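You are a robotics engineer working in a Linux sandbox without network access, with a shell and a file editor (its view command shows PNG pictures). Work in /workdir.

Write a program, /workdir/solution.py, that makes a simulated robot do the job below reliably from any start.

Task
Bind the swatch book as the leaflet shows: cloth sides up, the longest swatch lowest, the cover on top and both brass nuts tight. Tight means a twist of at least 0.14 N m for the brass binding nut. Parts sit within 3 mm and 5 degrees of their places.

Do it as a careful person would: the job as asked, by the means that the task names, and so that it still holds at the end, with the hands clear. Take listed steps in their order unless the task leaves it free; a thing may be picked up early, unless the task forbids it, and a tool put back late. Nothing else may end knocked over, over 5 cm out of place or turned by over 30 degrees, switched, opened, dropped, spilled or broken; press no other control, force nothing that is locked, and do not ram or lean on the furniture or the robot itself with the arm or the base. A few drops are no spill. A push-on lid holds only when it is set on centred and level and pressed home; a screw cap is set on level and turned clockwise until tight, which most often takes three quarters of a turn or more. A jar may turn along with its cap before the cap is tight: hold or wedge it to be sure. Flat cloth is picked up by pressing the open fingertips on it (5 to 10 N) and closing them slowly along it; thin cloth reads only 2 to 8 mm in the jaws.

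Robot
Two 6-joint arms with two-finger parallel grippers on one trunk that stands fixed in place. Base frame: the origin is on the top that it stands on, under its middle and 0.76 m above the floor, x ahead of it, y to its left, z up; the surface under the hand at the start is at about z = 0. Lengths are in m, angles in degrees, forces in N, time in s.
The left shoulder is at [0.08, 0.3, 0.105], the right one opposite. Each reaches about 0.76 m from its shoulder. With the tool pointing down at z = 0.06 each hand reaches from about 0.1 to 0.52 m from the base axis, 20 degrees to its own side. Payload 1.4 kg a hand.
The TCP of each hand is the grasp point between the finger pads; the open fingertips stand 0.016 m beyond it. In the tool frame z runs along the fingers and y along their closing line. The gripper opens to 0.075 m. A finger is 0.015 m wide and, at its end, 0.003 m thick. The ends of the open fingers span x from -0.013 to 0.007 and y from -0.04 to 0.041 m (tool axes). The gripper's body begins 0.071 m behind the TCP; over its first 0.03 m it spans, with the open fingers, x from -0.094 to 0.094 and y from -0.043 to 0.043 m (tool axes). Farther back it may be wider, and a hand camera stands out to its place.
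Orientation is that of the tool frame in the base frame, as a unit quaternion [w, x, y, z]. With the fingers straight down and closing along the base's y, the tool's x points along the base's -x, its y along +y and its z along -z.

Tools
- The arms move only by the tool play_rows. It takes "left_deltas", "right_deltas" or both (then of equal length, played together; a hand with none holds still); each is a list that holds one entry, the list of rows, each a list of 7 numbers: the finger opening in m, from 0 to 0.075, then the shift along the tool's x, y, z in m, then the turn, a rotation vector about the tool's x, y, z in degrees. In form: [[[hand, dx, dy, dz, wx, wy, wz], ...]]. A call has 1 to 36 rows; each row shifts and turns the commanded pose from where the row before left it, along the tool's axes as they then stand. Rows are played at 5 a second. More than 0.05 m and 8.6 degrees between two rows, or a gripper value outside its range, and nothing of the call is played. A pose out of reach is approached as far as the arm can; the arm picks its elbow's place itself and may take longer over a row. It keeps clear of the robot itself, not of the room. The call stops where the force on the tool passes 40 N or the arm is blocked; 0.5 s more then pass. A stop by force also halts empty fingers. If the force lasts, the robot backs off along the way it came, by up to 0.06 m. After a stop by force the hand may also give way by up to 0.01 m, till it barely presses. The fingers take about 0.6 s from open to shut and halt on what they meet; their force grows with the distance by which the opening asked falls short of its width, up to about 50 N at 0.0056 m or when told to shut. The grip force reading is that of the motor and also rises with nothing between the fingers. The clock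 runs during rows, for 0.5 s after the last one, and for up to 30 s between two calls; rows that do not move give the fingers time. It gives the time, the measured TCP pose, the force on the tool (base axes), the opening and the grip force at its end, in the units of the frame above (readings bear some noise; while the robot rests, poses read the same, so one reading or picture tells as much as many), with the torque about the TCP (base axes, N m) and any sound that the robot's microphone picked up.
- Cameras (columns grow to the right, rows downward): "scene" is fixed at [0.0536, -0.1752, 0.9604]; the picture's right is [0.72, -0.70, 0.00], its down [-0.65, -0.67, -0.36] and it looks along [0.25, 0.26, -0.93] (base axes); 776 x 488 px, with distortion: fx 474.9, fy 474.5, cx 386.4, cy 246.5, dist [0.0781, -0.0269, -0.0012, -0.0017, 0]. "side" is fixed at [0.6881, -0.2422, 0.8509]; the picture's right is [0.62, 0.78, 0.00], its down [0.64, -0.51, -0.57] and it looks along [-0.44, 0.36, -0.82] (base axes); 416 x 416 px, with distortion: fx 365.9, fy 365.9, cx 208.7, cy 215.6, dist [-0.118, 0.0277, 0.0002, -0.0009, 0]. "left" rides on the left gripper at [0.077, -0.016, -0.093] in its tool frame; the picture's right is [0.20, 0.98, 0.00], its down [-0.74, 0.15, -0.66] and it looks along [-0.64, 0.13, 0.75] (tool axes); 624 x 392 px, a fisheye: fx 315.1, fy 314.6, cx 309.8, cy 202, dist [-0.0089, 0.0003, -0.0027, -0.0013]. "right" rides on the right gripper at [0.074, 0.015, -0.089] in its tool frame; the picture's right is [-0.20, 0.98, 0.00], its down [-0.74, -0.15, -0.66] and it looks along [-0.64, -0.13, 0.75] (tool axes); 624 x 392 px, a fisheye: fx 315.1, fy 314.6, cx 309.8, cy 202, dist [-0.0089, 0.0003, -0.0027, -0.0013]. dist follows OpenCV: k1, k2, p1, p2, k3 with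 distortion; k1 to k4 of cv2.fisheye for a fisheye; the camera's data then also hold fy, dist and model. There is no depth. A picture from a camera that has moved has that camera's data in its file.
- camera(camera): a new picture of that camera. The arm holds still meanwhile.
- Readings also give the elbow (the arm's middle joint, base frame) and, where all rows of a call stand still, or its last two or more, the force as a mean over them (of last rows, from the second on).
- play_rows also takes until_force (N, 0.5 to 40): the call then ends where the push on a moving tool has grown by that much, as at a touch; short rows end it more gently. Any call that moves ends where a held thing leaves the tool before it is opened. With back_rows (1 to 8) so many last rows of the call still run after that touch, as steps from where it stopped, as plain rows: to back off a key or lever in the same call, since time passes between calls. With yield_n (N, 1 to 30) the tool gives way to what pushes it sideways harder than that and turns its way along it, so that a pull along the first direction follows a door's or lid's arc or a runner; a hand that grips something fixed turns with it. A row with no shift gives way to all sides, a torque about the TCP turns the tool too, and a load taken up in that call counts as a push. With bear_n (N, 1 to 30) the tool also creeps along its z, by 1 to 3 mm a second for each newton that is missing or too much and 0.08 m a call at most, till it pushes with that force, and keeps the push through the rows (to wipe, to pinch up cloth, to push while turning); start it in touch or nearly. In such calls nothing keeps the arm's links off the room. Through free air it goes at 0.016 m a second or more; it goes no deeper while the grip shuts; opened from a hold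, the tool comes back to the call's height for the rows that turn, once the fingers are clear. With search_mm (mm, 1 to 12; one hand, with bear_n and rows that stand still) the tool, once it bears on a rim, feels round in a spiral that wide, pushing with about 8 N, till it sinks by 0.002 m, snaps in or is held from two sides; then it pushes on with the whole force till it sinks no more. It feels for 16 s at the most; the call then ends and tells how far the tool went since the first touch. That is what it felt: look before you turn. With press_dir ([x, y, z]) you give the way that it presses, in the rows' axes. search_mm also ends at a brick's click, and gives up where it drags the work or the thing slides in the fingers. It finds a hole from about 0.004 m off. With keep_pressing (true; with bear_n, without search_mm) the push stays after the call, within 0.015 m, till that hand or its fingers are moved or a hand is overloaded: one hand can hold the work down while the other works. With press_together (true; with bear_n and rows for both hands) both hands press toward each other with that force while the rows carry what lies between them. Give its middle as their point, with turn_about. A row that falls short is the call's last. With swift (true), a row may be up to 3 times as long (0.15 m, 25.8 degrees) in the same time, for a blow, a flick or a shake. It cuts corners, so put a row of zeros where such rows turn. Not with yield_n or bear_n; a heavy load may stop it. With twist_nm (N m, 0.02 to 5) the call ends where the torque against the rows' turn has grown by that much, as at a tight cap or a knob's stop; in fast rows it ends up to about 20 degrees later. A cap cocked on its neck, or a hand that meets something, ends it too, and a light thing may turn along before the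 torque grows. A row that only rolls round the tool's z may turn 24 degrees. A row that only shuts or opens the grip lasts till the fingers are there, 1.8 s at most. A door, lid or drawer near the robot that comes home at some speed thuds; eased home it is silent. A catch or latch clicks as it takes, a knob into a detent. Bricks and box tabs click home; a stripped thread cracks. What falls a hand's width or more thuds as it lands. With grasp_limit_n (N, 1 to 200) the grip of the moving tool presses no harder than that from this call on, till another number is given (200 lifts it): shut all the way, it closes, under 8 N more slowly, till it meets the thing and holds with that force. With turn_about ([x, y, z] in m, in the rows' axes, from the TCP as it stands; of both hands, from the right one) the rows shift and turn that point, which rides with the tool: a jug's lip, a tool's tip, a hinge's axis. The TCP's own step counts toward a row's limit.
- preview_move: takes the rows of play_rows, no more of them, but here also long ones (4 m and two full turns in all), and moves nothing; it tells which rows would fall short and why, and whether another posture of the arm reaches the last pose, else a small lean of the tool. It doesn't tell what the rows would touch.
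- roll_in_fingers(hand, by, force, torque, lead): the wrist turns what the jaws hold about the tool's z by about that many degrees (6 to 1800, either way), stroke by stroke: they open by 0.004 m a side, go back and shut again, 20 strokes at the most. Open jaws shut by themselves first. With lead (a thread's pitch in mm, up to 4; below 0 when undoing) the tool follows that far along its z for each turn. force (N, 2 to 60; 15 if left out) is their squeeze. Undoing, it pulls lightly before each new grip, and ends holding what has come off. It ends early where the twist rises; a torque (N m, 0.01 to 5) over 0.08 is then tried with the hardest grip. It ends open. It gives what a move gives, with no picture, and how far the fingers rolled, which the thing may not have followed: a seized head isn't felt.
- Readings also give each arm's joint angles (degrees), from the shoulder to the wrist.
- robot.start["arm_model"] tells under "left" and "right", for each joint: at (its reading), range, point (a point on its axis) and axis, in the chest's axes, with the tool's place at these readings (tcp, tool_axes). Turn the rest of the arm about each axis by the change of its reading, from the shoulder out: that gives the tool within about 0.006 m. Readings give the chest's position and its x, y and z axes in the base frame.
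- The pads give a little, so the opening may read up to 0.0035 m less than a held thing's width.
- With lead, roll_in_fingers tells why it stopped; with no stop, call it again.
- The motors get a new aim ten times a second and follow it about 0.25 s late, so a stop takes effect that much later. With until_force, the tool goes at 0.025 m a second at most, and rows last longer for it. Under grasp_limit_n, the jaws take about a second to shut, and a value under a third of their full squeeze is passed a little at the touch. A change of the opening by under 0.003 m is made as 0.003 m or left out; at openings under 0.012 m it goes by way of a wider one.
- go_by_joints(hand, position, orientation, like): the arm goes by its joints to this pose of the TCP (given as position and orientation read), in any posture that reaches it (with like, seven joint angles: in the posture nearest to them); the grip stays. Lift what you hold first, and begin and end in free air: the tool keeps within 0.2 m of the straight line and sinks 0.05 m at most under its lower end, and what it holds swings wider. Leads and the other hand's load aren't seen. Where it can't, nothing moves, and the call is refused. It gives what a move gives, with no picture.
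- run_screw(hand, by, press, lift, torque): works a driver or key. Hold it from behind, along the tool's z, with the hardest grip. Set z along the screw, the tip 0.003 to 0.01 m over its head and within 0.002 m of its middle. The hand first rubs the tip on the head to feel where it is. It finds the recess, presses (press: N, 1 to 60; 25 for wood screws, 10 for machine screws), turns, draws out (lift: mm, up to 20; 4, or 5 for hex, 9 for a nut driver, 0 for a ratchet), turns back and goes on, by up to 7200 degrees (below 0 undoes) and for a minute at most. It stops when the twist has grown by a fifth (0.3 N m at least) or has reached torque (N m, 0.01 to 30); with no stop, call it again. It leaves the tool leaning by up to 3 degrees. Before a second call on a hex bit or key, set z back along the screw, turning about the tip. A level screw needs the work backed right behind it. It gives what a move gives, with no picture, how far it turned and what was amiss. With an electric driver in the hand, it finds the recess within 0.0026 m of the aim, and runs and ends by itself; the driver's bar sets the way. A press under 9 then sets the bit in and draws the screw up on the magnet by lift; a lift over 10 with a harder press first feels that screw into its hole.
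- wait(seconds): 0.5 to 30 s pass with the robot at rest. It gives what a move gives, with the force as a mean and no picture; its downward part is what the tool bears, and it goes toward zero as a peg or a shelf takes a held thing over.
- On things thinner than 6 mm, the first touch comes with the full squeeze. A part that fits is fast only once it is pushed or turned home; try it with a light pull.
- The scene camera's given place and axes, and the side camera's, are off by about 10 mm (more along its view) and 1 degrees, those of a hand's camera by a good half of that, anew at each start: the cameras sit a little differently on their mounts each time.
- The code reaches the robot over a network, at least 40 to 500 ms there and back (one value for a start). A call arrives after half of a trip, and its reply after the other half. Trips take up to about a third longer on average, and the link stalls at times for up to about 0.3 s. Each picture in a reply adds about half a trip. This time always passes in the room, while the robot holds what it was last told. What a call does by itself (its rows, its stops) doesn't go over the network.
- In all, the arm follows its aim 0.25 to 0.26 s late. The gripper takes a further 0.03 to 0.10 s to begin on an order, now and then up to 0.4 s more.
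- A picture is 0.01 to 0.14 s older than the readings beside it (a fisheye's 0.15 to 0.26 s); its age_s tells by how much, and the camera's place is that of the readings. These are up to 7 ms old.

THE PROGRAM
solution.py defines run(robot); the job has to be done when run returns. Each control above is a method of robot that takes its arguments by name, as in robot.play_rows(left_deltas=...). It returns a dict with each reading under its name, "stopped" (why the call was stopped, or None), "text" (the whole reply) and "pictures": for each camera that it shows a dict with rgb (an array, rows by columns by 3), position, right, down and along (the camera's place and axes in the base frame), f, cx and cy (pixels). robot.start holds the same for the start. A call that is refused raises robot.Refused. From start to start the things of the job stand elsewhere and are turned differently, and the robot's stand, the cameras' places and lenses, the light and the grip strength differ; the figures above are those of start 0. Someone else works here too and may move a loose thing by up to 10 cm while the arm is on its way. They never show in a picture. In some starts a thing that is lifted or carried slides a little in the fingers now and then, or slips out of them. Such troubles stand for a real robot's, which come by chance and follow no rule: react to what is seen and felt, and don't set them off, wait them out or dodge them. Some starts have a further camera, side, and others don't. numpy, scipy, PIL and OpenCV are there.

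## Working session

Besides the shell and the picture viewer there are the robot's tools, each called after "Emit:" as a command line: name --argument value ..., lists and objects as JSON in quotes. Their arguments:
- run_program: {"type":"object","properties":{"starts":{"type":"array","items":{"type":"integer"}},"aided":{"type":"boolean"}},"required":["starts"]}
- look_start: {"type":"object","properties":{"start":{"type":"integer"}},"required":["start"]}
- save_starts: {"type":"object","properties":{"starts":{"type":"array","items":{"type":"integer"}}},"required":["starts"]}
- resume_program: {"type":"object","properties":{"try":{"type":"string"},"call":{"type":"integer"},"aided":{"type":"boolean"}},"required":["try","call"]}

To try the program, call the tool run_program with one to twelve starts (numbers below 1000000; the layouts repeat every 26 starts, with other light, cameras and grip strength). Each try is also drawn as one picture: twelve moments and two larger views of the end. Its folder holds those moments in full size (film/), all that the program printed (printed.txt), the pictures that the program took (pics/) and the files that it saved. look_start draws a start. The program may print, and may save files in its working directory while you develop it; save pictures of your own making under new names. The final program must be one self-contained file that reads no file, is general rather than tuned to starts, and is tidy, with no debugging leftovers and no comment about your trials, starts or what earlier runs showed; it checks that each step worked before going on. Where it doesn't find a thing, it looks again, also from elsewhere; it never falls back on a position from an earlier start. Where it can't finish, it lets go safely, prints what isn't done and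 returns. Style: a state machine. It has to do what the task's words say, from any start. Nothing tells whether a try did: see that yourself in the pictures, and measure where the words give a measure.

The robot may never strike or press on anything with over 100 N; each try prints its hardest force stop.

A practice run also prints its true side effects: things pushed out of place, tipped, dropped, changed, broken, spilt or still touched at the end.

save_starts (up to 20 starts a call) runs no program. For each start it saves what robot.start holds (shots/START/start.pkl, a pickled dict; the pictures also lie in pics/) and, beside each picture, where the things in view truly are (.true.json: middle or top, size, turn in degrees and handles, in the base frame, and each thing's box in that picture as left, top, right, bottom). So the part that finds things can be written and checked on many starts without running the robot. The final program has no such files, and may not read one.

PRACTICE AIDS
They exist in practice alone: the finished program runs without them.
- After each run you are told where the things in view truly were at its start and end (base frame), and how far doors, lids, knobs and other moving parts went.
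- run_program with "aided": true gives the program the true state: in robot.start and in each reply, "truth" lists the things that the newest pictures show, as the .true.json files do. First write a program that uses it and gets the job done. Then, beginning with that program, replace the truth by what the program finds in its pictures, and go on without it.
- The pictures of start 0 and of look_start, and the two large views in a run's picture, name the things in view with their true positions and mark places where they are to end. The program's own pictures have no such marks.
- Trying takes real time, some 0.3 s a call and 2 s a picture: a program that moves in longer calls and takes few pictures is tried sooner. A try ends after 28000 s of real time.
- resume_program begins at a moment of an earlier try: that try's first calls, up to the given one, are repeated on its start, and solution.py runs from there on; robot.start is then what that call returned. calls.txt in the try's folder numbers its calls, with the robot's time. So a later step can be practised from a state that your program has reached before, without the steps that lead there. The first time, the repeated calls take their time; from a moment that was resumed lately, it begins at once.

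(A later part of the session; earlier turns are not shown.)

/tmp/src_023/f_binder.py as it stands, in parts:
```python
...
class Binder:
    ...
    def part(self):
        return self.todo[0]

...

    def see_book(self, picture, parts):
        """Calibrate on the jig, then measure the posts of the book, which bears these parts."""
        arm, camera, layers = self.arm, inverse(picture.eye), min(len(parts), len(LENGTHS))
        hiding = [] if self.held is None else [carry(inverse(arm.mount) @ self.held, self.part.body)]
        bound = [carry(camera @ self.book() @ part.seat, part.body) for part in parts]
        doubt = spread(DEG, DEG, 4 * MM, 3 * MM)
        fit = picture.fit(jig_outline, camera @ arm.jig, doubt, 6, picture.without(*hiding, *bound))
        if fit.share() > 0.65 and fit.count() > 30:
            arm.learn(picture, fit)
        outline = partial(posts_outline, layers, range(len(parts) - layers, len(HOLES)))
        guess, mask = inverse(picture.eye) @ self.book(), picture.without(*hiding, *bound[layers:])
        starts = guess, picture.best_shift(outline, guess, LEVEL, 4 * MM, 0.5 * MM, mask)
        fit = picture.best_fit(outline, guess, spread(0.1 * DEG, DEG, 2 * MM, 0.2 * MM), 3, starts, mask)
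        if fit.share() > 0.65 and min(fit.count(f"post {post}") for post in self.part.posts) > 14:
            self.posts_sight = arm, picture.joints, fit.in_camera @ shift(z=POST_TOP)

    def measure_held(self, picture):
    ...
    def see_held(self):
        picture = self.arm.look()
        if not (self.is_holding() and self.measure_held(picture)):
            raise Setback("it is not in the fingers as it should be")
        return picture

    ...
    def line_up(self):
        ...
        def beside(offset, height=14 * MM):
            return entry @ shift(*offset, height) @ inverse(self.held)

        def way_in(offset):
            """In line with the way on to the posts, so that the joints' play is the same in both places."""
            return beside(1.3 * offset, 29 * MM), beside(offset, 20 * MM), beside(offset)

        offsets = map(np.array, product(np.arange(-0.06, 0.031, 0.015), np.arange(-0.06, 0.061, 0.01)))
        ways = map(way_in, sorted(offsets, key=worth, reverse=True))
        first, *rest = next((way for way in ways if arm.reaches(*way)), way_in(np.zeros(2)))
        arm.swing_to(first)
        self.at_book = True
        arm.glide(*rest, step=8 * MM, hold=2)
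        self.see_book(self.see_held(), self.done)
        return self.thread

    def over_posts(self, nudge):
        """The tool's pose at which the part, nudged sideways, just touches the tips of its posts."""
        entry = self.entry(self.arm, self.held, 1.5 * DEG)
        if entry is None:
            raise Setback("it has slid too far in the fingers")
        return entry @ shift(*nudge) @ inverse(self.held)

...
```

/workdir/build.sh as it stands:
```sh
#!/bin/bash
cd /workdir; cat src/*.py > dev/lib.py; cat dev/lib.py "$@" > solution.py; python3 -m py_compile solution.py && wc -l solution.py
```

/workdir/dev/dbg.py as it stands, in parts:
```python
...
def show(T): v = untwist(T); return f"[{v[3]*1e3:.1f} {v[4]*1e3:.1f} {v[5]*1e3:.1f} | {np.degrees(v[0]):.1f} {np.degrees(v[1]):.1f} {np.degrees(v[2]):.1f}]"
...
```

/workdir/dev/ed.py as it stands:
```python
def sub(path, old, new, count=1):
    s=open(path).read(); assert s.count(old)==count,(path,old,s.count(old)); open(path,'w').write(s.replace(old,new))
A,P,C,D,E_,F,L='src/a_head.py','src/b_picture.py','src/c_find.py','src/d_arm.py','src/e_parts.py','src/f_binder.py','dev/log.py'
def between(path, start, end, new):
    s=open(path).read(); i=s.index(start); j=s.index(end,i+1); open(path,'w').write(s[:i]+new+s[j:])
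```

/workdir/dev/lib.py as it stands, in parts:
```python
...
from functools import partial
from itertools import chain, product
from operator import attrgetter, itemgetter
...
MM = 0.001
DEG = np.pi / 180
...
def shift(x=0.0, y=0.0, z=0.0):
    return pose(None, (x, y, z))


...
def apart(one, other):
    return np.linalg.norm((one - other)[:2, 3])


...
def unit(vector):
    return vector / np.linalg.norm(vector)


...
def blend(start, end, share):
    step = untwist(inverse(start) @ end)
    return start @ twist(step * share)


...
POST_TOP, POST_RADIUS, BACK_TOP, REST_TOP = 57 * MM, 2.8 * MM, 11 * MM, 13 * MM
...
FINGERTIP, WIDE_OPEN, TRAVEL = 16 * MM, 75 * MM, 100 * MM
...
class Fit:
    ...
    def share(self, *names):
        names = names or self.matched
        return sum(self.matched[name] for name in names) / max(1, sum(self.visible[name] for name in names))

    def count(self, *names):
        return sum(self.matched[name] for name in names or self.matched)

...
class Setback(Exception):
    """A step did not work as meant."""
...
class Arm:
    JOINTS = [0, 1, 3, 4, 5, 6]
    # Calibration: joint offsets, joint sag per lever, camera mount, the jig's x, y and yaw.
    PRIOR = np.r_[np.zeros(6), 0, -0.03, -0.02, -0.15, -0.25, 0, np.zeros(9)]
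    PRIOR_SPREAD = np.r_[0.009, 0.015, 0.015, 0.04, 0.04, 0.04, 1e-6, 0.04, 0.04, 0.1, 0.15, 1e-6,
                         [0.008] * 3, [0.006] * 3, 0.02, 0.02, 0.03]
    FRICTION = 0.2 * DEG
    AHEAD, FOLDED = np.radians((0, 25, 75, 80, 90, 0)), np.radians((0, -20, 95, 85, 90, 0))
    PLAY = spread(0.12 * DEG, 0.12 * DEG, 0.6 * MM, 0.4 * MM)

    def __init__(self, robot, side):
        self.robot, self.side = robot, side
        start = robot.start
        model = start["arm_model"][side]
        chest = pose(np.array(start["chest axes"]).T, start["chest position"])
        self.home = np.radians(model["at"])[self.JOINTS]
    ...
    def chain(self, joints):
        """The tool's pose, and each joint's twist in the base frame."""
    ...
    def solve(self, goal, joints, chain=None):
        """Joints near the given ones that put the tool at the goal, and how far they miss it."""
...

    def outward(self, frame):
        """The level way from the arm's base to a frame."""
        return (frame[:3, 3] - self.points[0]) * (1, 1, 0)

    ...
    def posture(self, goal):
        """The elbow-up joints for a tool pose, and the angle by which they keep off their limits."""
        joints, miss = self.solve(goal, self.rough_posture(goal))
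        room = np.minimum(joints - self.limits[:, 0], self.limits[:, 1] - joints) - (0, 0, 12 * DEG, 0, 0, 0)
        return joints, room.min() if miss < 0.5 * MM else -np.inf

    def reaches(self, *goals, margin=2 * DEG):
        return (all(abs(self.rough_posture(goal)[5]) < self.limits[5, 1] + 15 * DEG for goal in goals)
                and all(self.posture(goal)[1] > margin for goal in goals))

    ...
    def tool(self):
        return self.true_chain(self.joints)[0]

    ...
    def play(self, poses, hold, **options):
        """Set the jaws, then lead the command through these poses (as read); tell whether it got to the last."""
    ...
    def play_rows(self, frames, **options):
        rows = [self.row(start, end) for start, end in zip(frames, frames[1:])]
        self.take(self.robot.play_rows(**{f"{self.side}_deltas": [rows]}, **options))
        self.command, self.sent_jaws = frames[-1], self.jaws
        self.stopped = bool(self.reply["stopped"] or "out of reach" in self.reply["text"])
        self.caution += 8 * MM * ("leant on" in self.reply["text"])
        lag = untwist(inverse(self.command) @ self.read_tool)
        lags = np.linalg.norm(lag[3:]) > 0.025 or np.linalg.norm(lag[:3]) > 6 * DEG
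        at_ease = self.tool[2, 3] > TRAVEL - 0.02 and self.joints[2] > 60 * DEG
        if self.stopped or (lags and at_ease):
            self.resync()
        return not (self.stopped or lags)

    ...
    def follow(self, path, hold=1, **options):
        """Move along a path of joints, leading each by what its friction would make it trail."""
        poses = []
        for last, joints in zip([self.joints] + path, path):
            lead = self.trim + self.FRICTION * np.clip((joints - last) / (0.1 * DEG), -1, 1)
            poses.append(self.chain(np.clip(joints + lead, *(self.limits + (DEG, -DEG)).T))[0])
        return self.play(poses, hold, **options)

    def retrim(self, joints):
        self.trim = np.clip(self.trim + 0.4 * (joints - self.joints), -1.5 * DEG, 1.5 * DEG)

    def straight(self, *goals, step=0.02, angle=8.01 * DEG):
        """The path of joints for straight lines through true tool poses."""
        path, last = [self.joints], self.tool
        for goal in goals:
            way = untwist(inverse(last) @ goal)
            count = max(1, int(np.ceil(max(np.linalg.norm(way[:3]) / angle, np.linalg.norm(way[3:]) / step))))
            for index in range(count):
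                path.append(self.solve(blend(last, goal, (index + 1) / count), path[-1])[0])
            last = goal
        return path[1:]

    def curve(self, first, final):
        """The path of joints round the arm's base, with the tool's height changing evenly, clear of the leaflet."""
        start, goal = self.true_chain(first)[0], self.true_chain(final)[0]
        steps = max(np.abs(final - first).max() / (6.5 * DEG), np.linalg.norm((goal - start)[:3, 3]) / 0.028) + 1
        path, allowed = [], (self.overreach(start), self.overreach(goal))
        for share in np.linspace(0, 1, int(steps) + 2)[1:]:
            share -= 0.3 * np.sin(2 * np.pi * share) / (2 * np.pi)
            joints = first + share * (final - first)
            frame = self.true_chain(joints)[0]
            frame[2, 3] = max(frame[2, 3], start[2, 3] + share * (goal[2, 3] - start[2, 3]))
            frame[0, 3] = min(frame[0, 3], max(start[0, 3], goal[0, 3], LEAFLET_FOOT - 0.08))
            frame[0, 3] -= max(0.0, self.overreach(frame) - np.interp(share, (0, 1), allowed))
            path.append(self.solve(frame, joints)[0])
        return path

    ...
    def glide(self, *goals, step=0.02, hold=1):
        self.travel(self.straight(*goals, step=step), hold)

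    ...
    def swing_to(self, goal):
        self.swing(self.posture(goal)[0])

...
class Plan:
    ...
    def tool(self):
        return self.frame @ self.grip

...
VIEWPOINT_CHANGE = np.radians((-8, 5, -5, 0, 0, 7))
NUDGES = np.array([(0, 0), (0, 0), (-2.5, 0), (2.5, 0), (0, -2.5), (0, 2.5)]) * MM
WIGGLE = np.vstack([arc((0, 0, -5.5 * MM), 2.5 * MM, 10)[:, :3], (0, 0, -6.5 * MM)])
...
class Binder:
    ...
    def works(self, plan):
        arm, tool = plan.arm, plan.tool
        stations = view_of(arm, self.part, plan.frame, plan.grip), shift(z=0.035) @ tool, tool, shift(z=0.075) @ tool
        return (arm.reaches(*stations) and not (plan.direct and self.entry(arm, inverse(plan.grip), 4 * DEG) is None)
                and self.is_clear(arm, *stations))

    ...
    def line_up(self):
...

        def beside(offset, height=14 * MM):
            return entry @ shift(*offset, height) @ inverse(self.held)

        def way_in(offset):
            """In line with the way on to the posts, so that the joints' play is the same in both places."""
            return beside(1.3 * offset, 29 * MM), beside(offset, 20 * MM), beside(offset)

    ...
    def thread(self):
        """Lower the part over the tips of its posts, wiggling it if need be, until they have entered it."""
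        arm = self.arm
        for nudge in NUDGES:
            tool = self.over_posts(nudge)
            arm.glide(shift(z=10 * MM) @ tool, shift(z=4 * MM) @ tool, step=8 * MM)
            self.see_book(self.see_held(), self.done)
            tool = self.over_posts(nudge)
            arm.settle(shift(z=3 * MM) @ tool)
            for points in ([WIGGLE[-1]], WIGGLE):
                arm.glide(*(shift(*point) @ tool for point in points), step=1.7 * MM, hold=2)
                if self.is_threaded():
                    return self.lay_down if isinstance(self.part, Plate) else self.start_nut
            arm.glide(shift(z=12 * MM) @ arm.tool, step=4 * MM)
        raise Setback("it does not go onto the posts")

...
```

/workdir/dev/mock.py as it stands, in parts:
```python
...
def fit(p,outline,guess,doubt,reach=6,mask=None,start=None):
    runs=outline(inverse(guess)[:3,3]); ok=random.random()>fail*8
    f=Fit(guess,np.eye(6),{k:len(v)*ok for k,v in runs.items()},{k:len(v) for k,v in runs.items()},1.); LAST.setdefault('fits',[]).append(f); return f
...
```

```bash
cd /workdir && cat > /tmp/e1.py <<'EOF'
exec(open('/workdir/dev/ed.py').read())
sub(D, '''    def outward(self, frame):
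''', '''    def solve_bent(self, goal, joints, least):
        """Joints for the goal, drawn toward the arm's base until the elbow is bent at least by this angle."""
        for inward in np.arange(0, 0.1, 2 * MM):
            found = self.solve(shift(*-inward * unit(self.outward(goal))) @ goal, joints)[0]
            if found[2] >= least:
                break
        return found

    def outward(self, frame):
''')
sub(D, "- (0, 0, 12 * DEG, 0, 0, 0)", "- (0, 0, self.LEAST_BEND, 0, 0, 0)")
sub(D, "    FRICTION = 0.2 * DEG\n", "    FRICTION, LEAST_BEND = 0.2 * DEG, 26 * DEG\n")
sub(D, "at_ease = self.tool[2, 3] > TRAVEL - 0.02 and", "at_ease = self.tool[2, 3] > TRAVEL - 8 * MM and")
sub(D, '''        poses = []
        for last, joints in zip([self.joints] + path, path):
            lead = self.trim + self.FRICTION * np.clip((joints - last) / (0.1 * DEG), -1, 1)
            poses.append(self.chain(np.clip(joints + lead, *(self.limits + (DEG, -DEG)).T))[0])
        return self.play(poses, hold, **options)
''', '''        poses = []
        for last, goal in zip([self.joints] + path, path):
            lead = self.trim + self.FRICTION * np.clip((goal - last) / (0.1 * DEG), -1, 1)
            for joints in self.paced(last, goal):
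                poses.append(self.chain(np.clip(joints + lead, *(self.limits + (DEG, -DEG)).T))[0])
        return self.play(poses, hold, **options)

    def paced(self, last, goal):
        """A step of the joints in as many pieces as it needs, for a nearly straight arm sways if it bends fast."""
        pace = np.interp(min(last[2], goal[2]) / DEG, (25, 60, 70), (0.8, 7, 10)) * DEG
        return np.linspace(last, goal, int(abs(goal[2] - last[2]) / pace) + 2)[1:]
''')
sub(D, "path.append(self.solve(blend(last, goal, (index + 1) / count), path[-1])[0])",
       "path.append(self.solve_bent(blend(last, goal, (index + 1) / count), path[-1], self.LEAST_BEND))")
sub(D, '''        """The path of joints round the arm's base, with the tool's height changing evenly, clear of the leaflet."""''',
       '''        """The path of joints round the arm's base, arching over the book and clear of the leaflet."""''')
sub(D, '''            frame[2, 3] = max(frame[2, 3], start[2, 3] + share * (goal[2, 3] - start[2, 3]))
''', '''            arch = min(TRAVEL + 0.01, *(end[2, 3] + 0.6 * apart(end, frame) for end in (start, goal)))
            frame[2, 3] = max(frame[2, 3], arch, start[2, 3] + share * (goal[2, 3] - start[2, 3]))
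''')
sub(D, "            path.append(self.solve(frame, joints)[0])\n",
       "            path.append(self.solve_bent(frame, joints, min(joints[2] - DEG, 40 * DEG)))\n")
sub(F, "tool, shift(z=0.075) @ tool\n", "tool, shift(z=0.045) @ tool\n")
sub(F, "def beside(offset, height=14 * MM):", "def beside(offset, height=22 * MM):")
sub(F, "return beside(1.3 * offset, 29 * MM), beside(offset, 20 * MM), beside(offset)", "return beside(1.3 * offset, 36 * MM), beside(offset, 29 * MM), beside(offset)")
sub(F, "arm.glide(shift(z=10 * MM) @ tool, shift(z=4 * MM) @ tool, step=8 * MM)", "arm.glide(shift(z=20 * MM) @ tool, shift(z=10 * MM) @ tool, shift(z=4 * MM) @ tool, step=8 * MM)")
sub(F, "(0, -2.5), (0, 2.5)]) * MM", "(0, -2.5), (0, 2.5), (0, -5), (0, 5)]) * MM")
EOF
python3 /tmp/e1.py && ./build.sh && cat dev/plan1.py | head -60; cat dev/log.py | head -120
```

```text
1710 solution.py
import sys,pickle,time; sys.path.insert(0,'/workdir/dev')
from lib import *
from base import load, truth
S=np.array([[0,63,-58,70],[-21,-15,-58,119],[94,-20,-108,73],[-38,13,-57,121],[96,-23,-70,61]])*MM
class R:
    Refused=KeyError; n=0
    def preview_move(s,**k):
        s.n+=1; assert len(k['left_deltas'][0])==len(k['right_deltas'][0])<=36
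        for key,(rows,) in k.items():
            s.most=max(getattr(s,'most',0),len(rows)); s.turn=max(getattr(s,'turn',0),sum(np.linalg.norm(r[4:]) for r in rows))
            a=s.B.arms[key[:-7]]; T=a.command; m=(1,1 if a.side=='left' else -1,1)
            for r in rows:
                T0=T; T1=T@twist(np.r_[np.radians(r[4:]),r[1:4]])
                for sh in (.5,1):
                    T=blend(T0,T1,sh); C=carry(T,S[:,:3]*m)-[*a.points[0,:2],0]; C[:,2]=np.maximum(C[:,2]-.106,0)
                    if (np.linalg.norm(C,axis=1)<S[:,3]+.002).any(): return {'text':'would meet'}
                    H=carry(T,HAND)
                    if np.hypot(H[:,0],H[:,1]).min()<.03 or np.hypot(H[:,0]-.06,H[:,1]+a.points[0,1]).min()<.08: return {'text':'would meet'}
        return {'text':'ok'}
order='blue beige green yellow red grey teal orange cover'.split()
for s in map(int,sys.argv[1:]):
    T=truth(s); r=R(); r.start=load(s); B=r.B=Binder(r); t0=time.time()
    f=find_jig(p:=Picture(r.start['pictures']['scene'])); jy=(p.eye@f.in_camera)[1,3]-JIG_MIDDLE if f else .11
    jy={25:.01,11:.11}.get(s, .19 if s in (17,18,23) else .06 if jy<.1 else .16)
    for a in B.arms.values(): a.first_jig=flat(.28,jy+JIG_MIDDLE,0,-90*DEG); a.sightings=[(None,)]; a.joints=a.parked.copy(); a.command=a.chain(a.parked)[0]
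    P=[]
    for n in order:
        x=[x for x in T if (n+' canvas' in x['name'] or n=='cover' and 'book cover' in x['name'])]
        P.append(Spot(x[0]['size'][0],flat(*x[0]['centre'][:2],.017,x[0]['yaw']*DEG)@shift(-x[0]['size'][0]/2-SPINE),.2) if x else None)
    P+=[Spot(0.0,flat(*x['centre'][:2],.014,0),.2) for x in T if 'binding nut' in x['name']]
    B.spots=[x for x in P if x]; out=[]
    for sp in P:
        if sp:
            try:
                pl=B.plan_for(sp.frame); g=pl.grip; B.arm=pl.arm
                if sp.length:
                    o=pl.arm.side[0]+'SR'[int(g[0,0]>0)]+f"{np.degrees(np.arcsin(-g[2,0])):.0f}".replace('-0','0'); B.rests.append(carry(sp.frame@shift(B.part.middle),patch((-.04,.04),.042)))
                    off=(g@shift(z=FINGERTIP))[0,3]-B.part.middle
                    if abs(off)>.001: o+=f"@{off*1e3:.0f}"
                else: o=pl.arm.side[0]+f"{np.degrees(yaw_of(pl.frame)):.0f}p{np.degrees(np.arcsin(-g[2,0])):.0f}/{len(sweep(pl.arm,B.book(pl.arm)@B.part.seat,inverse(g)))}"
                if pl.arm.overreach(pl.tool)>0: o+=f"!{pl.arm.overreach(pl.tool)*1e3:.0f}"
                if not pl.direct:
                    so=next(B.stopovers(pl.arm,inverse(g),True),None)
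                    o+='>NONE' if so is None else f">{(so@shift(B.part.middle))[0,3]:.2f},{(so@shift(B.part.middle))[1,3]:.2f},{np.degrees(yaw_of(so)):.0f}"
            except Setback as e: o='X'
            B.spots=[x for x in B.spots if x is not sp]
        else: o='?'
        out.append(o.ljust(4)); B.tick_off()
    print('%2d %.2f'%(s,jy),'|'.join(out),f"{time.time()-t0:.0f}s pv{r.n} {r.most} {r.turn:.0f}",flush=True)


# ---- dev logging
import copy, os
STATES = 'prepare locate_jig survey choose approach grasp set_down line_up thread lay_down inspect press start_nut wind_back run_down tighten check_nut revisit_nut recover finish'.split()
RECORD = None
MOST_SETBACKS = 5
class Proxy:
    def __init__(s, robot, n=0): s.r, s.n, s.start, s.Refused, s.t, s.truth, s.pics, s._p = robot, n, robot.start, robot.Refused, 0, [], 0, 0
    def __getattr__(s, name):
        def call(**k):
            s.n += 1; r = getattr(s.r, name)(**k); s.t = r.get('t', s.t)
            if RECORD: pickle.dump((s.n, name, {a: b for a, b in k.items() if 'deltas' not in a}, {**r, 'pictures': {c: {**p, 'rgb': None} for c, p in r.get('pictures', {}).items()}}), RECORD); RECORD.flush()
            if name == 'camera': s.truth = r.get('truth', [])
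            elif name == 'preview_move': s.previews = getattr(s, '_p', 0) + 1; s._p = s.previews
            elif r['stopped'] or [x for x in extra(r) if x.strip()]: say('    !', s.n, name, {a: b for a, b in k.items() if 'deltas' not in a}, ' / '.join(extra(r))[:300])
            return r
        return call
def checkpoint(B, name):
    robot = B.robot; B.robot = None
    for a in B.arms.values(): a.robot = None; a.reply = {k: v for k, v in a.reply.items() if k not in ('pictures', 'arm_model')}
    os.makedirs('cp', exist_ok=True); pickle.dump((name, B), open(f'cp/{robot.n}.pkl', 'wb'))
    B.robot = robot
    for a in B.arms.values(): a.robot = robot
def wrap(cls, name, before=None, after=None):
    if not hasattr(cls, name): return
    f = getattr(cls, name)
    def g(self, *a, **k):
        if before: before(self, *a)
        try: r = f(self, *a, **k)
        except Setback as e:
            if name in STATES and after is None and before is not clear: say('  SETBACK', e)
            raise
        if after: after(self, r, *a)
        return r
    g.__name__ = name; setattr(cls, name, g)
def enter(name):
    def before(B):
        say(f"{B.robot.t:6.1f} #{B.robot.n} {name} [{len(B.done)}] {B.arm.side}")
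        if not os.environ.get('REPLAY'): checkpoint(B, name)
    return before
for n in STATES: wrap(Binder, n, enter(n))
def truly(B):
    out = []
    for x in B.robot.truth:
        if B.todo and (B.part.length and abs(x['size'][0] - B.part.length) < .002 and 'swatch' in x['name'] or not B.part.length and 'binding nut' in x['name']):
            out.append(f"TRUE({x['centre'][0]*1e3:.0f} {x['centre'][1]*1e3:.0f} {x['centre'][2]*1e3:.0f} yaw {x['yaw']:.0f} tilt {x['tilt']})")
    return ' '.join(out)
def mid(B, T): return where(T @ shift(B.part.middle, 0, -B.part.height / 2))
LAST = {}
wrap(Picture, 'fit', None, lambda p, r, *a: LAST.setdefault('fits', []).append(r) if len(LAST.get('fits', [])) < 500 else None)
def clear(*a): LAST['fits'] = []
def best(): return max(LAST['fits'], key=lambda f: f.score)
wrap(Binder, 'notice', None, lambda B, r, *a: say('    seen', ' '.join(f"{s.length*1e3:.0f}@({s.frame[0,3]*1e3:.0f},{s.frame[1,3]*1e3:.0f},{s.frame[2,3]*1e3:.0f},{np.degrees(yaw_of(s.frame)):.0f})" for s in r)))
wrap(Binder, 'plan_for', None, lambda B, r, *a: say('    plan', r.arm.side, where(r.frame), 'SR'[int(r.grip[0,0] > 0)], round(np.degrees(np.arcsin(-r.grip[2,0]))), '' if r.direct else 'via stopover', f'over {r.arm.overreach(r.tool)*1e3:.0f}'))
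wrap(Binder, 'measure', clear, lambda B, r, *a: say('    measure', mid(B, r), shares(best()), truly(B)))
wrap(Binder, 'measure_held', clear, lambda B, r, p: say('    held', '' if r else 'NOT SEEN', show(B.plan.grip @ B.held @ shift(B.part.middle) @ shift(-B.part.middle)), 'at', show(inverse(B.book() @ B.part.seat) @ B.arm.tool @ B.held), shares(best()), f"op {B.arm.opening*1e3:.1f}", truly(B)))
wrap(Binder, 'see_book', clear, lambda B, r, *a: say('    book', where(B.arm.jig), 'back', show(inverse(B.arm.jig) @ B.book()), '|', shares(max(LAST['fits'][-2:], key=lambda f: f.score)), truly_back(B)))
def truly_back(B): return ' '.join(f"BACK({x['centre'][0]*1e3:.0f} {x['centre'][1]*1e3:.0f} yaw {x['yaw']:.0f})" for x in B.robot.truth if 'book back' in x['name'])
wrap(Arm, 'settle', None, lambda A, r, goal, *a: say('    settled', show(inverse(goal) @ A.tool), 'trim', np.degrees(A.trim)))
_tick = Binder.tick_off
def tick(B):
    say('    DONE', B.part.name); return _tick(B)
Binder.tick_off = tick
wrap(Binder, 'lies_flat', clear, lambda B, r, p: say('    flat', r, shares(best()), show(inverse(B.book() @ B.part.seat) @ p.eye @ best().in_camera), truly(B)))
def turned(B, r, *a):
    A = B.arm; say('    turned', A.stopped, f'{B.turns:.2f}', where(inverse(B.book() @ B.part.seat) @ B.nut), f'j6 {np.degrees(A.joints[5]):.0f}', 'F', A.force, 'M', A.reply[f'{A.side}_wrist_torque'], f'op {A.opening*1e3:.1f}', A.reply[f'{A.side}_grip_force'])
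wrap(Binder, 'turn_nut', None, turned)
wrap(Binder, 'see_nut', clear, lambda B, r, *a: say('    nut', r, where(inverse(B.book() @ B.part.seat) @ B.nut), 'in hand', (inverse(B.arm.tool) @ B.nut)[:3, 3] * 1e3, shares(best()), truly(B)))
import types
_m = sys.modules['sol'] = types.ModuleType('sol')
for _n in 'Binder Arm Plate Nut Plan Spot Fit Picture plate_outline cover_outline'.split():
    globals()[_n].__module__ = 'sol'; setattr(_m, _n, globals()[_n])
RESUME = None
def run(robot):
    global RECORD
    if not os.environ.get('REPLAY'):
        RECORD = open('replies.pkl', 'wb'); pickle.dump((0, 'start', {}, robot.start), RECORD)
    if RESUME:
        name, B = pickle.load(open(RESUME, 'rb')); B.robot = Proxy(robot, int(os.path.basename(RESUME)[:-4]))
        for a in B.arms.values(): a.robot = B.robot
        B.prepare = getattr(B, name)
        _cp = checkpoint
        def first():
            del B.prepare; return getattr(B, name)
        B.prepare = first
    else: B = Binder(Proxy(robot))
    B.run(); say('END', B.robot.t, B.robot.n, 'previews', B.robot._p, 'todo', len(B.todo))
```

```bash
cd /workdir && (timeout 550 python3 dev/plan1.py 0 1 2 3 4 5 6 7 8 9 10 11 12 > /tmp/p_a.txt 2>&1 &) ; timeout 550 python3 dev/plan1.py 13 14 15 16 17 18 19 20 21 22 23 24 25 > /tmp/p_b.txt 2>&1; sleep 20; cat /tmp/p_a.txt /tmp/p_b.txt
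```

```text
 0 0.06 rR8 |lR0>0.14,0.10,150|lS0 |rR8 |lS-8|rR8 |rR8 |lS0 |lS8 |l-15p-0/27|l-135p-0/27 9s pv15 26 196
 1 0.16 lS8 |lR0 |lS0 |lS8 |lS0 |lS15|lS8 |lS0 |lS0 |l-90p-0/27|l-45p-0/27 3s pv11 25 153
 2 0.16 lS8 |lR0 |lS0 |lS0 |lS0 |lS21|lS8 |lS0 |lS0 |l-60p10/27|l90p-0/27 3s pv11 26 167
 3 0.16 lS15|lR0 |lR0 |lS0 |lR0 |rS0>0.14,0.10,-30|lS8 |lR0 |lS0 |l90p-0/27|l90p-0/27 3s pv15 27 163
 4 0.06 rR8 |lR-8@-50>0.12,0.14,-165|lS0 |lS0 |lS0 |rR8 |rR8 |lS0 |lS0 |l90p-0/27|l-90p20/27 7s pv15 27 225
 5 0.06 rR8 |lR0@-50>0.15,0.02,-120|lS0 |rR8 |lS0 |rR8 |rR8 |lS0 |lS0 |l-90p-0/27|l90p-0/27 6s pv17 27 181
 6 0.06 rR8 |lS0 |lS0 |rR8 |lS0 |rR21!24|rR8 |lS0 |lS8 |l-90p-0/27|l90p-0/27 3s pv11 26 152
 7 0.16 lS8 |lR0 |lR0 |lS0 |lR0 |lS15|lS8 |lR0 |lS0 |l-105p-0/27|l-90p-0/27 3s pv13 25 179
 8 0.06 rR8 |lR0>0.14,0.14,-135|lS0 |rR8 |lS0 |rR8!6|rR8 |lS0 |lS0 |l90p-0/27|l-90p-0/27 4s pv15 27 196
 9 0.06 rR8 |lR-8>0.12,0.14,-165|lS0 |rR8 |lS0 |rR8 |rR8 |lS0 |lS0 |l0p20/27!8|l90p-0/27 10s pv15 27 225
10 0.16 lS8 |lR0 |lS0 |rR0>0.15,0.08,-90|lS0 |lS8 |lS0 |lS0 |lS0 |l-75p-0/27|l15p-0/27 4s pv20 27 166
11 0.11 rR15|lR-15|lS0 |lS8 |lS0 |rS0>0.14,0.10,-30|lS15|lS0 |lS0 |l-45p-0/27|l90p-0/27 4s pv15 27 163
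12 0.06 rR8 |lS0@50>0.14,-0.10,-150|lS0 |rS-8>0.14,0.14,-165|lS0 |rS0>0.15,-0.10,-30|rR8 |lS0 |lS15|l90p-0/27|l-90p-0/27 6s pv24 27 255
13 0.06 rR8 |lS0 |lS0 |rR8 |lS0 |rS8>0.15,-0.02,-180|rR8 |lS0 |lS8 |l-90p10/27|l-90p-0/27 5s pv15 27 240
14 0.16 lS8 |lR0 |lS0 |lS15|lS0 |lS8 |lS8 |lS0 |lS0 |l30p-0/27|l-90p-0/27 3s pv12 27 168
15 0.16 rR21|lR0 |lS0 |lS8 |lR0 |rS0@-30!43>0.14,0.12,30|lS15|lS0 |lS0 |l-120p-0/27|l90p-0/27 4s pv15 27 181
16 0.16 lS15|lR0 |lS0 |lS0 |lS0 |rR0>0.15,0.10,-90|lS8 |lS0 |lS0 |l90p-0/27|l90p-0/27 3s pv15 27 159
17 0.19 lS8 |lR0 |lS0 |lS0 |lR0 |lS21|lS8 |lS0 |lS0 |l-90p-0/27|l-90p-0/27 3s pv11 26 169
18 0.19 lS8 |lR0 |lS0 |lS0 |lS0 |rR0>0.15,0.10,-90|lS0 |lS0 |lS0 |l-90p-0/27|r0p30/9>0.18,0.16,0 9s pv19 27 166
19 0.16 lS8 |lS0 |lS0 |lS8 |lS0 |lS15|lS8 |lS0 |lS0 |l90p-0/27|l-75p-0/27 4s pv11 27 160
20 0.06 rR8 |lR0>0.14,0.14,-135|lS0 |rR8 |lS0 |rS15>0.14,0.10,-30|rR8 |lS0 |lS8 |l-135p-0/27|r60p20/27!2>0.18,0.14,0 29s pv23 26 196
21 0.06 rR8 |lS0@50>0.12,0.12,-15|lS0 |rR8 |lS0 |rS0!1>0.14,0.12,30|rR8 |lS0 |lS8 |l60p-0/27|l-90p-0/27 5s pv22 27 163
22 0.06 rR8 |lS0 |lS0 |rR8 |lS0 |rS15>0.14,0.10,-30|rR8 |lS0 |lS15|l-90p-0/27|l90p-0/27 4s pv15 27 169
23 0.19 lS8 |lR0 |lS0 |lS0 |lS0 |lS8 |lS8 |lS0 |lS0 |l90p-0/27|l-90p-0/27 3s pv11 27 153
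24 0.16 lS8 |lR0@-50>0.15,0.08,105|lS0 |lS0 |lS0 |lS21|lS8 |lS0 |lS0 |l-165p-10/27|l-90p-0/27 4s pv18 27 225
25 0.01 rR0 |lS0 |lS0 |rR0 |lS0 |rR0!4|rR8 |lS0 |rR8 |l90p-0/27|l-45p-0/27 3s pv11 26 152
```

```bash
cd /workdir && for L in 20 18 4 9; do python3 dev/mock.py $L | tail -1; done; grep -h -A3 " line_up " runs/023_*/log.txt | grep "book " | sed 's/.*|//' | awk '{print}' | sort -k3 | head -12; sed -n 1,160p src/b_picture.py | grep -n "def share" -A8
```

```text
END 799.9999999999992 438 0
END 735.3999999999995 415 0
END 689.5999999999998 382 0
END 704.1999999999999 383 0
 post 1:9/32 BACK(198 53 yaw -146)
 post 1:32/32 BACK(280 159 yaw -89)
 post 1:32/32 BACK(280 159 yaw -89)
 post 1:32/32 BACK(280 160 yaw -89)
 post 1:24/32 BACK(280 59 yaw -89)
 post 1:32/32 BACK(280 59 yaw -90)
 post 1:32/32 BACK(281 10 yaw -90)
 post 1:32/32 BACK(281 159 yaw -90)
 post 1:32/32 BACK(281 59 yaw -90)
 post 1:32/32 BACK(281 59 yaw -90)
 post 1:32/32 BACK(281 59 yaw -90)
 post 1:26/32 BACK(281 60 yaw -90)
19:    def share(self, *names):
20-        names = names or self.matched
21-        return sum(self.matched[name] for name in names) / max(1, sum(self.visible[name] for name in names))
22-
23-    def count(self, *names):
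24-        return sum(self.matched[name] for name in names or self.matched)
25-
26-    def drawn_to(self, expected, doubt, size_doubt):
27-        """The pose, moved along the line of sight toward an expected one: size tells distance only roughly."""
```

```bash
cd /workdir && python3 - <<'EOF'
import glob,re
rows=[]
for f in sorted(glob.glob('runs/02[0-3]_*/log.txt')):
    st=None
    for l in open(f):
        m=re.match(r'\s*[\d.]+ #(\d+) (\w+) \[(\d+)\]',l)
        if m: st=m.groups()
        if st and st[1]=='line_up' and l.strip().startswith('book '):
            p=re.findall(r'post (\d):(\d+)/(\d+)',l)
            a=sum(int(x[1]) for x in p); b=sum(int(x[2]) for x in p)
            rows.append((a/max(1,b),a,b,f[5:17],st,p))
rows.sort()
print(len(rows))
for r in rows[:22]: print(f'{r[0]:.2f}',*r[1:])
print([r[1:5] for r in rows if min(int(x[2]) for x in r[5])<18][:12])
EOF
```

```text
255
0.28 9 32 023_start124 ('368', 'line_up', '10') [('1', '9', '32')]
0.28 18 64 020_start84/ ('420', 'line_up', '9') [('0', '18', '32'), ('1', '0', '32')]
0.73 47 64 020_start84/ ('190', 'line_up', '4') [('0', '21', '32'), ('1', '26', '32')]
0.73 47 64 020_start85/ ('58', 'line_up', '1') [('0', '25', '32'), ('1', '22', '32')]
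0.75 24 32 023_start117 ('402', 'line_up', '10') [('1', '24', '32')]
0.77 49 64 020_start84/ ('84', 'line_up', '1') [('0', '18', '32'), ('1', '31', '32')]
0.77 49 64 020_start92/ ('231', 'line_up', '8') [('0', '23', '32'), ('1', '26', '32')]
0.78 50 64 020_start89/ ('296', 'line_up', '8') [('0', '24', '32'), ('1', '26', '32')]
0.78 50 64 023_start110 ('133', 'line_up', '4') [('0', '20', '32'), ('1', '30', '32')]
0.78 50 64 023_start112 ('393', 'line_up', '8') [('0', '22', '32'), ('1', '28', '32')]
0.78 50 64 023_start120 ('257', 'line_up', '8') [('0', '23', '32'), ('1', '27', '32')]
0.78 50 64 023_start122 ('129', 'line_up', '4') [('0', '22', '32'), ('1', '28', '32')]
0.80 51 64 020_start100 ('150', 'line_up', '4') [('0', '24', '32'), ('1', '27', '32')]
0.80 51 64 020_start80/ ('272', 'line_up', '8') [('0', '21', '32'), ('1', '30', '32')]
0.80 51 64 020_start84/ ('312', 'line_up', '8') [('0', '23', '32'), ('1', '28', '32')]
0.80 51 64 020_start85/ ('133', 'line_up', '4') [('0', '23', '32'), ('1', '28', '32')]
0.80 51 64 020_start92/ ('258', 'line_up', '9') [('0', '24', '32'), ('1', '27', '32')]
0.80 51 64 023_start117 ('344', 'line_up', '9') [('0', '31', '32'), ('1', '20', '32')]
0.80 51 64 023_start128 ('341', 'line_up', '8') [('0', '21', '32'), ('1', '30', '32')]
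0.81 51 63 020_start89/ ('72', 'line_up', '1') [('0', '25', '32'), ('1', '26', '31')]
0.81 26 32 023_start104 ('411', 'line_up', '10') [('1', '26', '32')]
0.81 52 64 020_start101 ('136', 'line_up', '4') [('0', '24', '32'), ('1', '28', '32')]
[(27, 33, '023_start105', ('49', 'line_up', '0')), (36, 37, '020_start100', ('321', 'line_up', '9')), (34, 34, '020_start80/', ('297', 'line_up', '9')), (40, 40, '023_start124', ('287', 'line_up', '9')), (47, 47, '023_start129', ('39', 'line_up', '0')), (49, 49, '023_start128', ('367', 'line_up', '9'))]
```

```bash
cd /workdir && cat > /tmp/e2.py <<'EOF'
exec(open('/workdir/dev/ed.py').read())
sub(A, "from itertools import chain, product", "from itertools import chain, islice, product")
sub(F, '''    def see_book(self, picture, parts):
        """Calibrate on the jig, then measure the posts of the book, which bears these parts."""''',
'''    def see_book(self, picture, parts, least_share=0.65):
        """Calibrate on the jig, then measure the posts of the book that bears these parts; tell whether they show."""''')
sub(F, '''        if fit.share() > 0.65 and min(fit.count(f"post {post}") for post in self.part.posts) > 14:
            self.posts_sight = arm, picture.joints, fit.in_camera @ shift(z=POST_TOP)
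''', '''        posts = [f"post {post}" for post in self.part.posts]
        shows = fit.share(*posts) > least_share and min(map(fit.count, posts)) > 22 * least_share
        if shows:
            self.posts_sight = arm, picture.joints, fit.in_camera @ shift(z=POST_TOP)
        return shows
''')
between(F, "        ways = map(way_in, sorted(offsets", "    def over_posts(self", '''        ways = (way for way in map(way_in, sorted(offsets, key=worth, reverse=True)) if arm.reaches(*way))
        for least_share, (first, *rest) in zip((0.65, 0.5, 0.4), islice(ways, 0, None, 8)):
            arm.swing_to(first)
            self.at_book = True
            arm.glide(*rest, step=8 * MM, hold=2)
            if self.see_book(self.see_held(), self.done, least_share):
                return self.thread
        raise Setback("its posts are not to be seen")

''')
EOF
python3 /tmp/e2.py && ./build.sh && grep -n "islice(ways" -B4 -A12 src/f_binder.py; awk 'length>120' src/*.py; sed -n 1,60p dev/mock.py
```

```text
1714 solution.py
420-            return beside(1.3 * offset, 36 * MM), beside(offset, 29 * MM), beside(offset)
421-
422-        offsets = map(np.array, product(np.arange(-0.06, 0.031, 0.015), np.arange(-0.06, 0.061, 0.01)))
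423-        ways = (way for way in map(way_in, sorted(offsets, key=worth, reverse=True)) if arm.reaches(*way))
424:        for least_share, (first, *rest) in zip((0.65, 0.5, 0.4), islice(ways, 0, None, 8)):
425-            arm.swing_to(first)
426-            self.at_book = True
427-            arm.glide(*rest, step=8 * MM, hold=2)
428-            if self.see_book(self.see_held(), self.done, least_share):
429-                return self.thread
430-        raise Setback("its posts are not to be seen")
431-
432-    def over_posts(self, nudge):
433-        """The tool's pose at which the part, nudged sideways, just touches the tips of its posts."""
434-        entry = self.entry(self.arm, self.held, 1.5 * DEG)
435-        if entry is None:
436-            raise Setback("it has slid too far in the fingers")
"""control-flow smoke test: ideal arm, vision that agrees with every guess"""
import sys, random; sys.path.insert(0,'/workdir/dev')
exec(open('/workdir/dev/off.py').read())
from base import load, truth
s=int(sys.argv[1]); fail=float(sys.argv[2]) if len(sys.argv)>2 else 0; random.seed(int(sys.argv[3]) if len(sys.argv)>3 else 0)
class Mock:
    class Refused(Exception): pass
    def __init__(m): m.start=load(s); m.r={k:v for k,v in m.start.items() if k!='pictures'}; m.r.update(stopped=None,text=''); m.calls=0
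    def play_rows(m,**k):
        side='left' if 'left_deltas' in k else 'right'; rows=k[side+'_deltas'][0]; a=m.B.arms[side]; T=a.command; q=a.joints
        assert 1<=len(rows)<=36
        for r in rows:
            lim=3 if k.get('swift') else 1
            assert np.linalg.norm(r[1:4])<=.05*lim and np.linalg.norm(r[4:])<=8.6*lim and 0<=r[0]<=.075,(r,k.keys())
            T=T@twist(np.r_[np.radians(r[4:]),r[1:4]]); q=a.solve(T,q,a.chain)[0]
        x,y,z,w=Rotation.from_matrix(T[:3,:3]).as_quat(); j=np.zeros(7); j[a.JOINTS]=np.degrees(q)
        m.r={**m.r,side+'_position':T[:3,3],side+'_orientation':[w,x,y,z],side+'_joint angles':j,side+'_opening':rows[-1][0] or m.B.part.width,'t':m.r['t']+.2*len(rows)+.8,
             "stopped":"torque" if 'twist_nm' in k and m.B.turns>5.3 else 'force' if random.random()<fail else None}
        return m.r
    def camera(m,camera): return {**m.r,'pictures':{camera:m.start['pictures'][camera]}}
    def preview_move(m,**k): return {**m.r,"text":"ok"}
def fit(p,outline,guess,doubt,reach=6,mask=None,start=None):
    runs=outline(inverse(guess)[:3,3]); ok=random.random()>fail*8
    f=Fit(guess,np.eye(6),{k:len(v)*ok for k,v in runs.items()},{k:len(v) for k,v in runs.items()},1.); LAST.setdefault('fits',[]).append(f); return f
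Picture.fit=fit; Picture.best_shift=lambda p,o,g,*a:g
T=truth(s); SP=[]
for x in T:
    if 'canvas swatch' in x['name'] or 'book cover' in x['name']: SP.append((x['size'][0],flat(*x['centre'][:2],.017,x['yaw']*DEG)@shift(-x['size'][0]/2-SPINE)))
    if 'binding nut' in x['name']: SP.append((0.,flat(*x['centre'][:2],.014,0)))
def finder(nut):
    def f(p,h):
        for l,fr in SP:
            if (l==0)==nut: yield Spot(l,fr,.2)
    return f
find_plates,find_nuts=finder(False),finder(True); Plate.find,Nut.find=staticmethod(find_plates),staticmethod(find_nuts)
JIG=flat(.28,.06+JIG_MIDDLE,0,-90*DEG)
find_jig=lambda p: Fit(inverse(p.eye)@JIG,np.eye(6),{},{},1.)
_g=Binder.grasp
def grasp(B):
    SP[:]=[x for x in SP if apart(x[1],B.plan.frame)>.01]; return _g(B)
Binder.grasp=grasp
_l=Binder.lower_and_let_go
def low(B,place,floor):
    if floor<.005: SP.append((B.part.length,place))
    return _l(B,place,floor)
Binder.lower_and_let_go=low
Face.cloth_end=lambda f,*a: m.B.part.length+SPINE
m=Mock(); B=m.B=Binder(Proxy(m)); B.run(); print('END',B.robot.t,B.robot.n,len(B.todo))
```

```bash
cd /workdir && python3 dev/mock.py 20 | tail -1; python3 dev/mock.py 3 0.02 1 | tail -1; python3 dev/mock.py 8 0.03 2 | tail -1; rm -rf /tmp/src_027; cp -r src /tmp/src_027; ./build.sh dev/dbg.py dev/log.py
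```

```text
END 799.9999999999992 438 0
END 439.40000000000094 251 10
END 329.4000000000005 142 11
1821 solution.py
```

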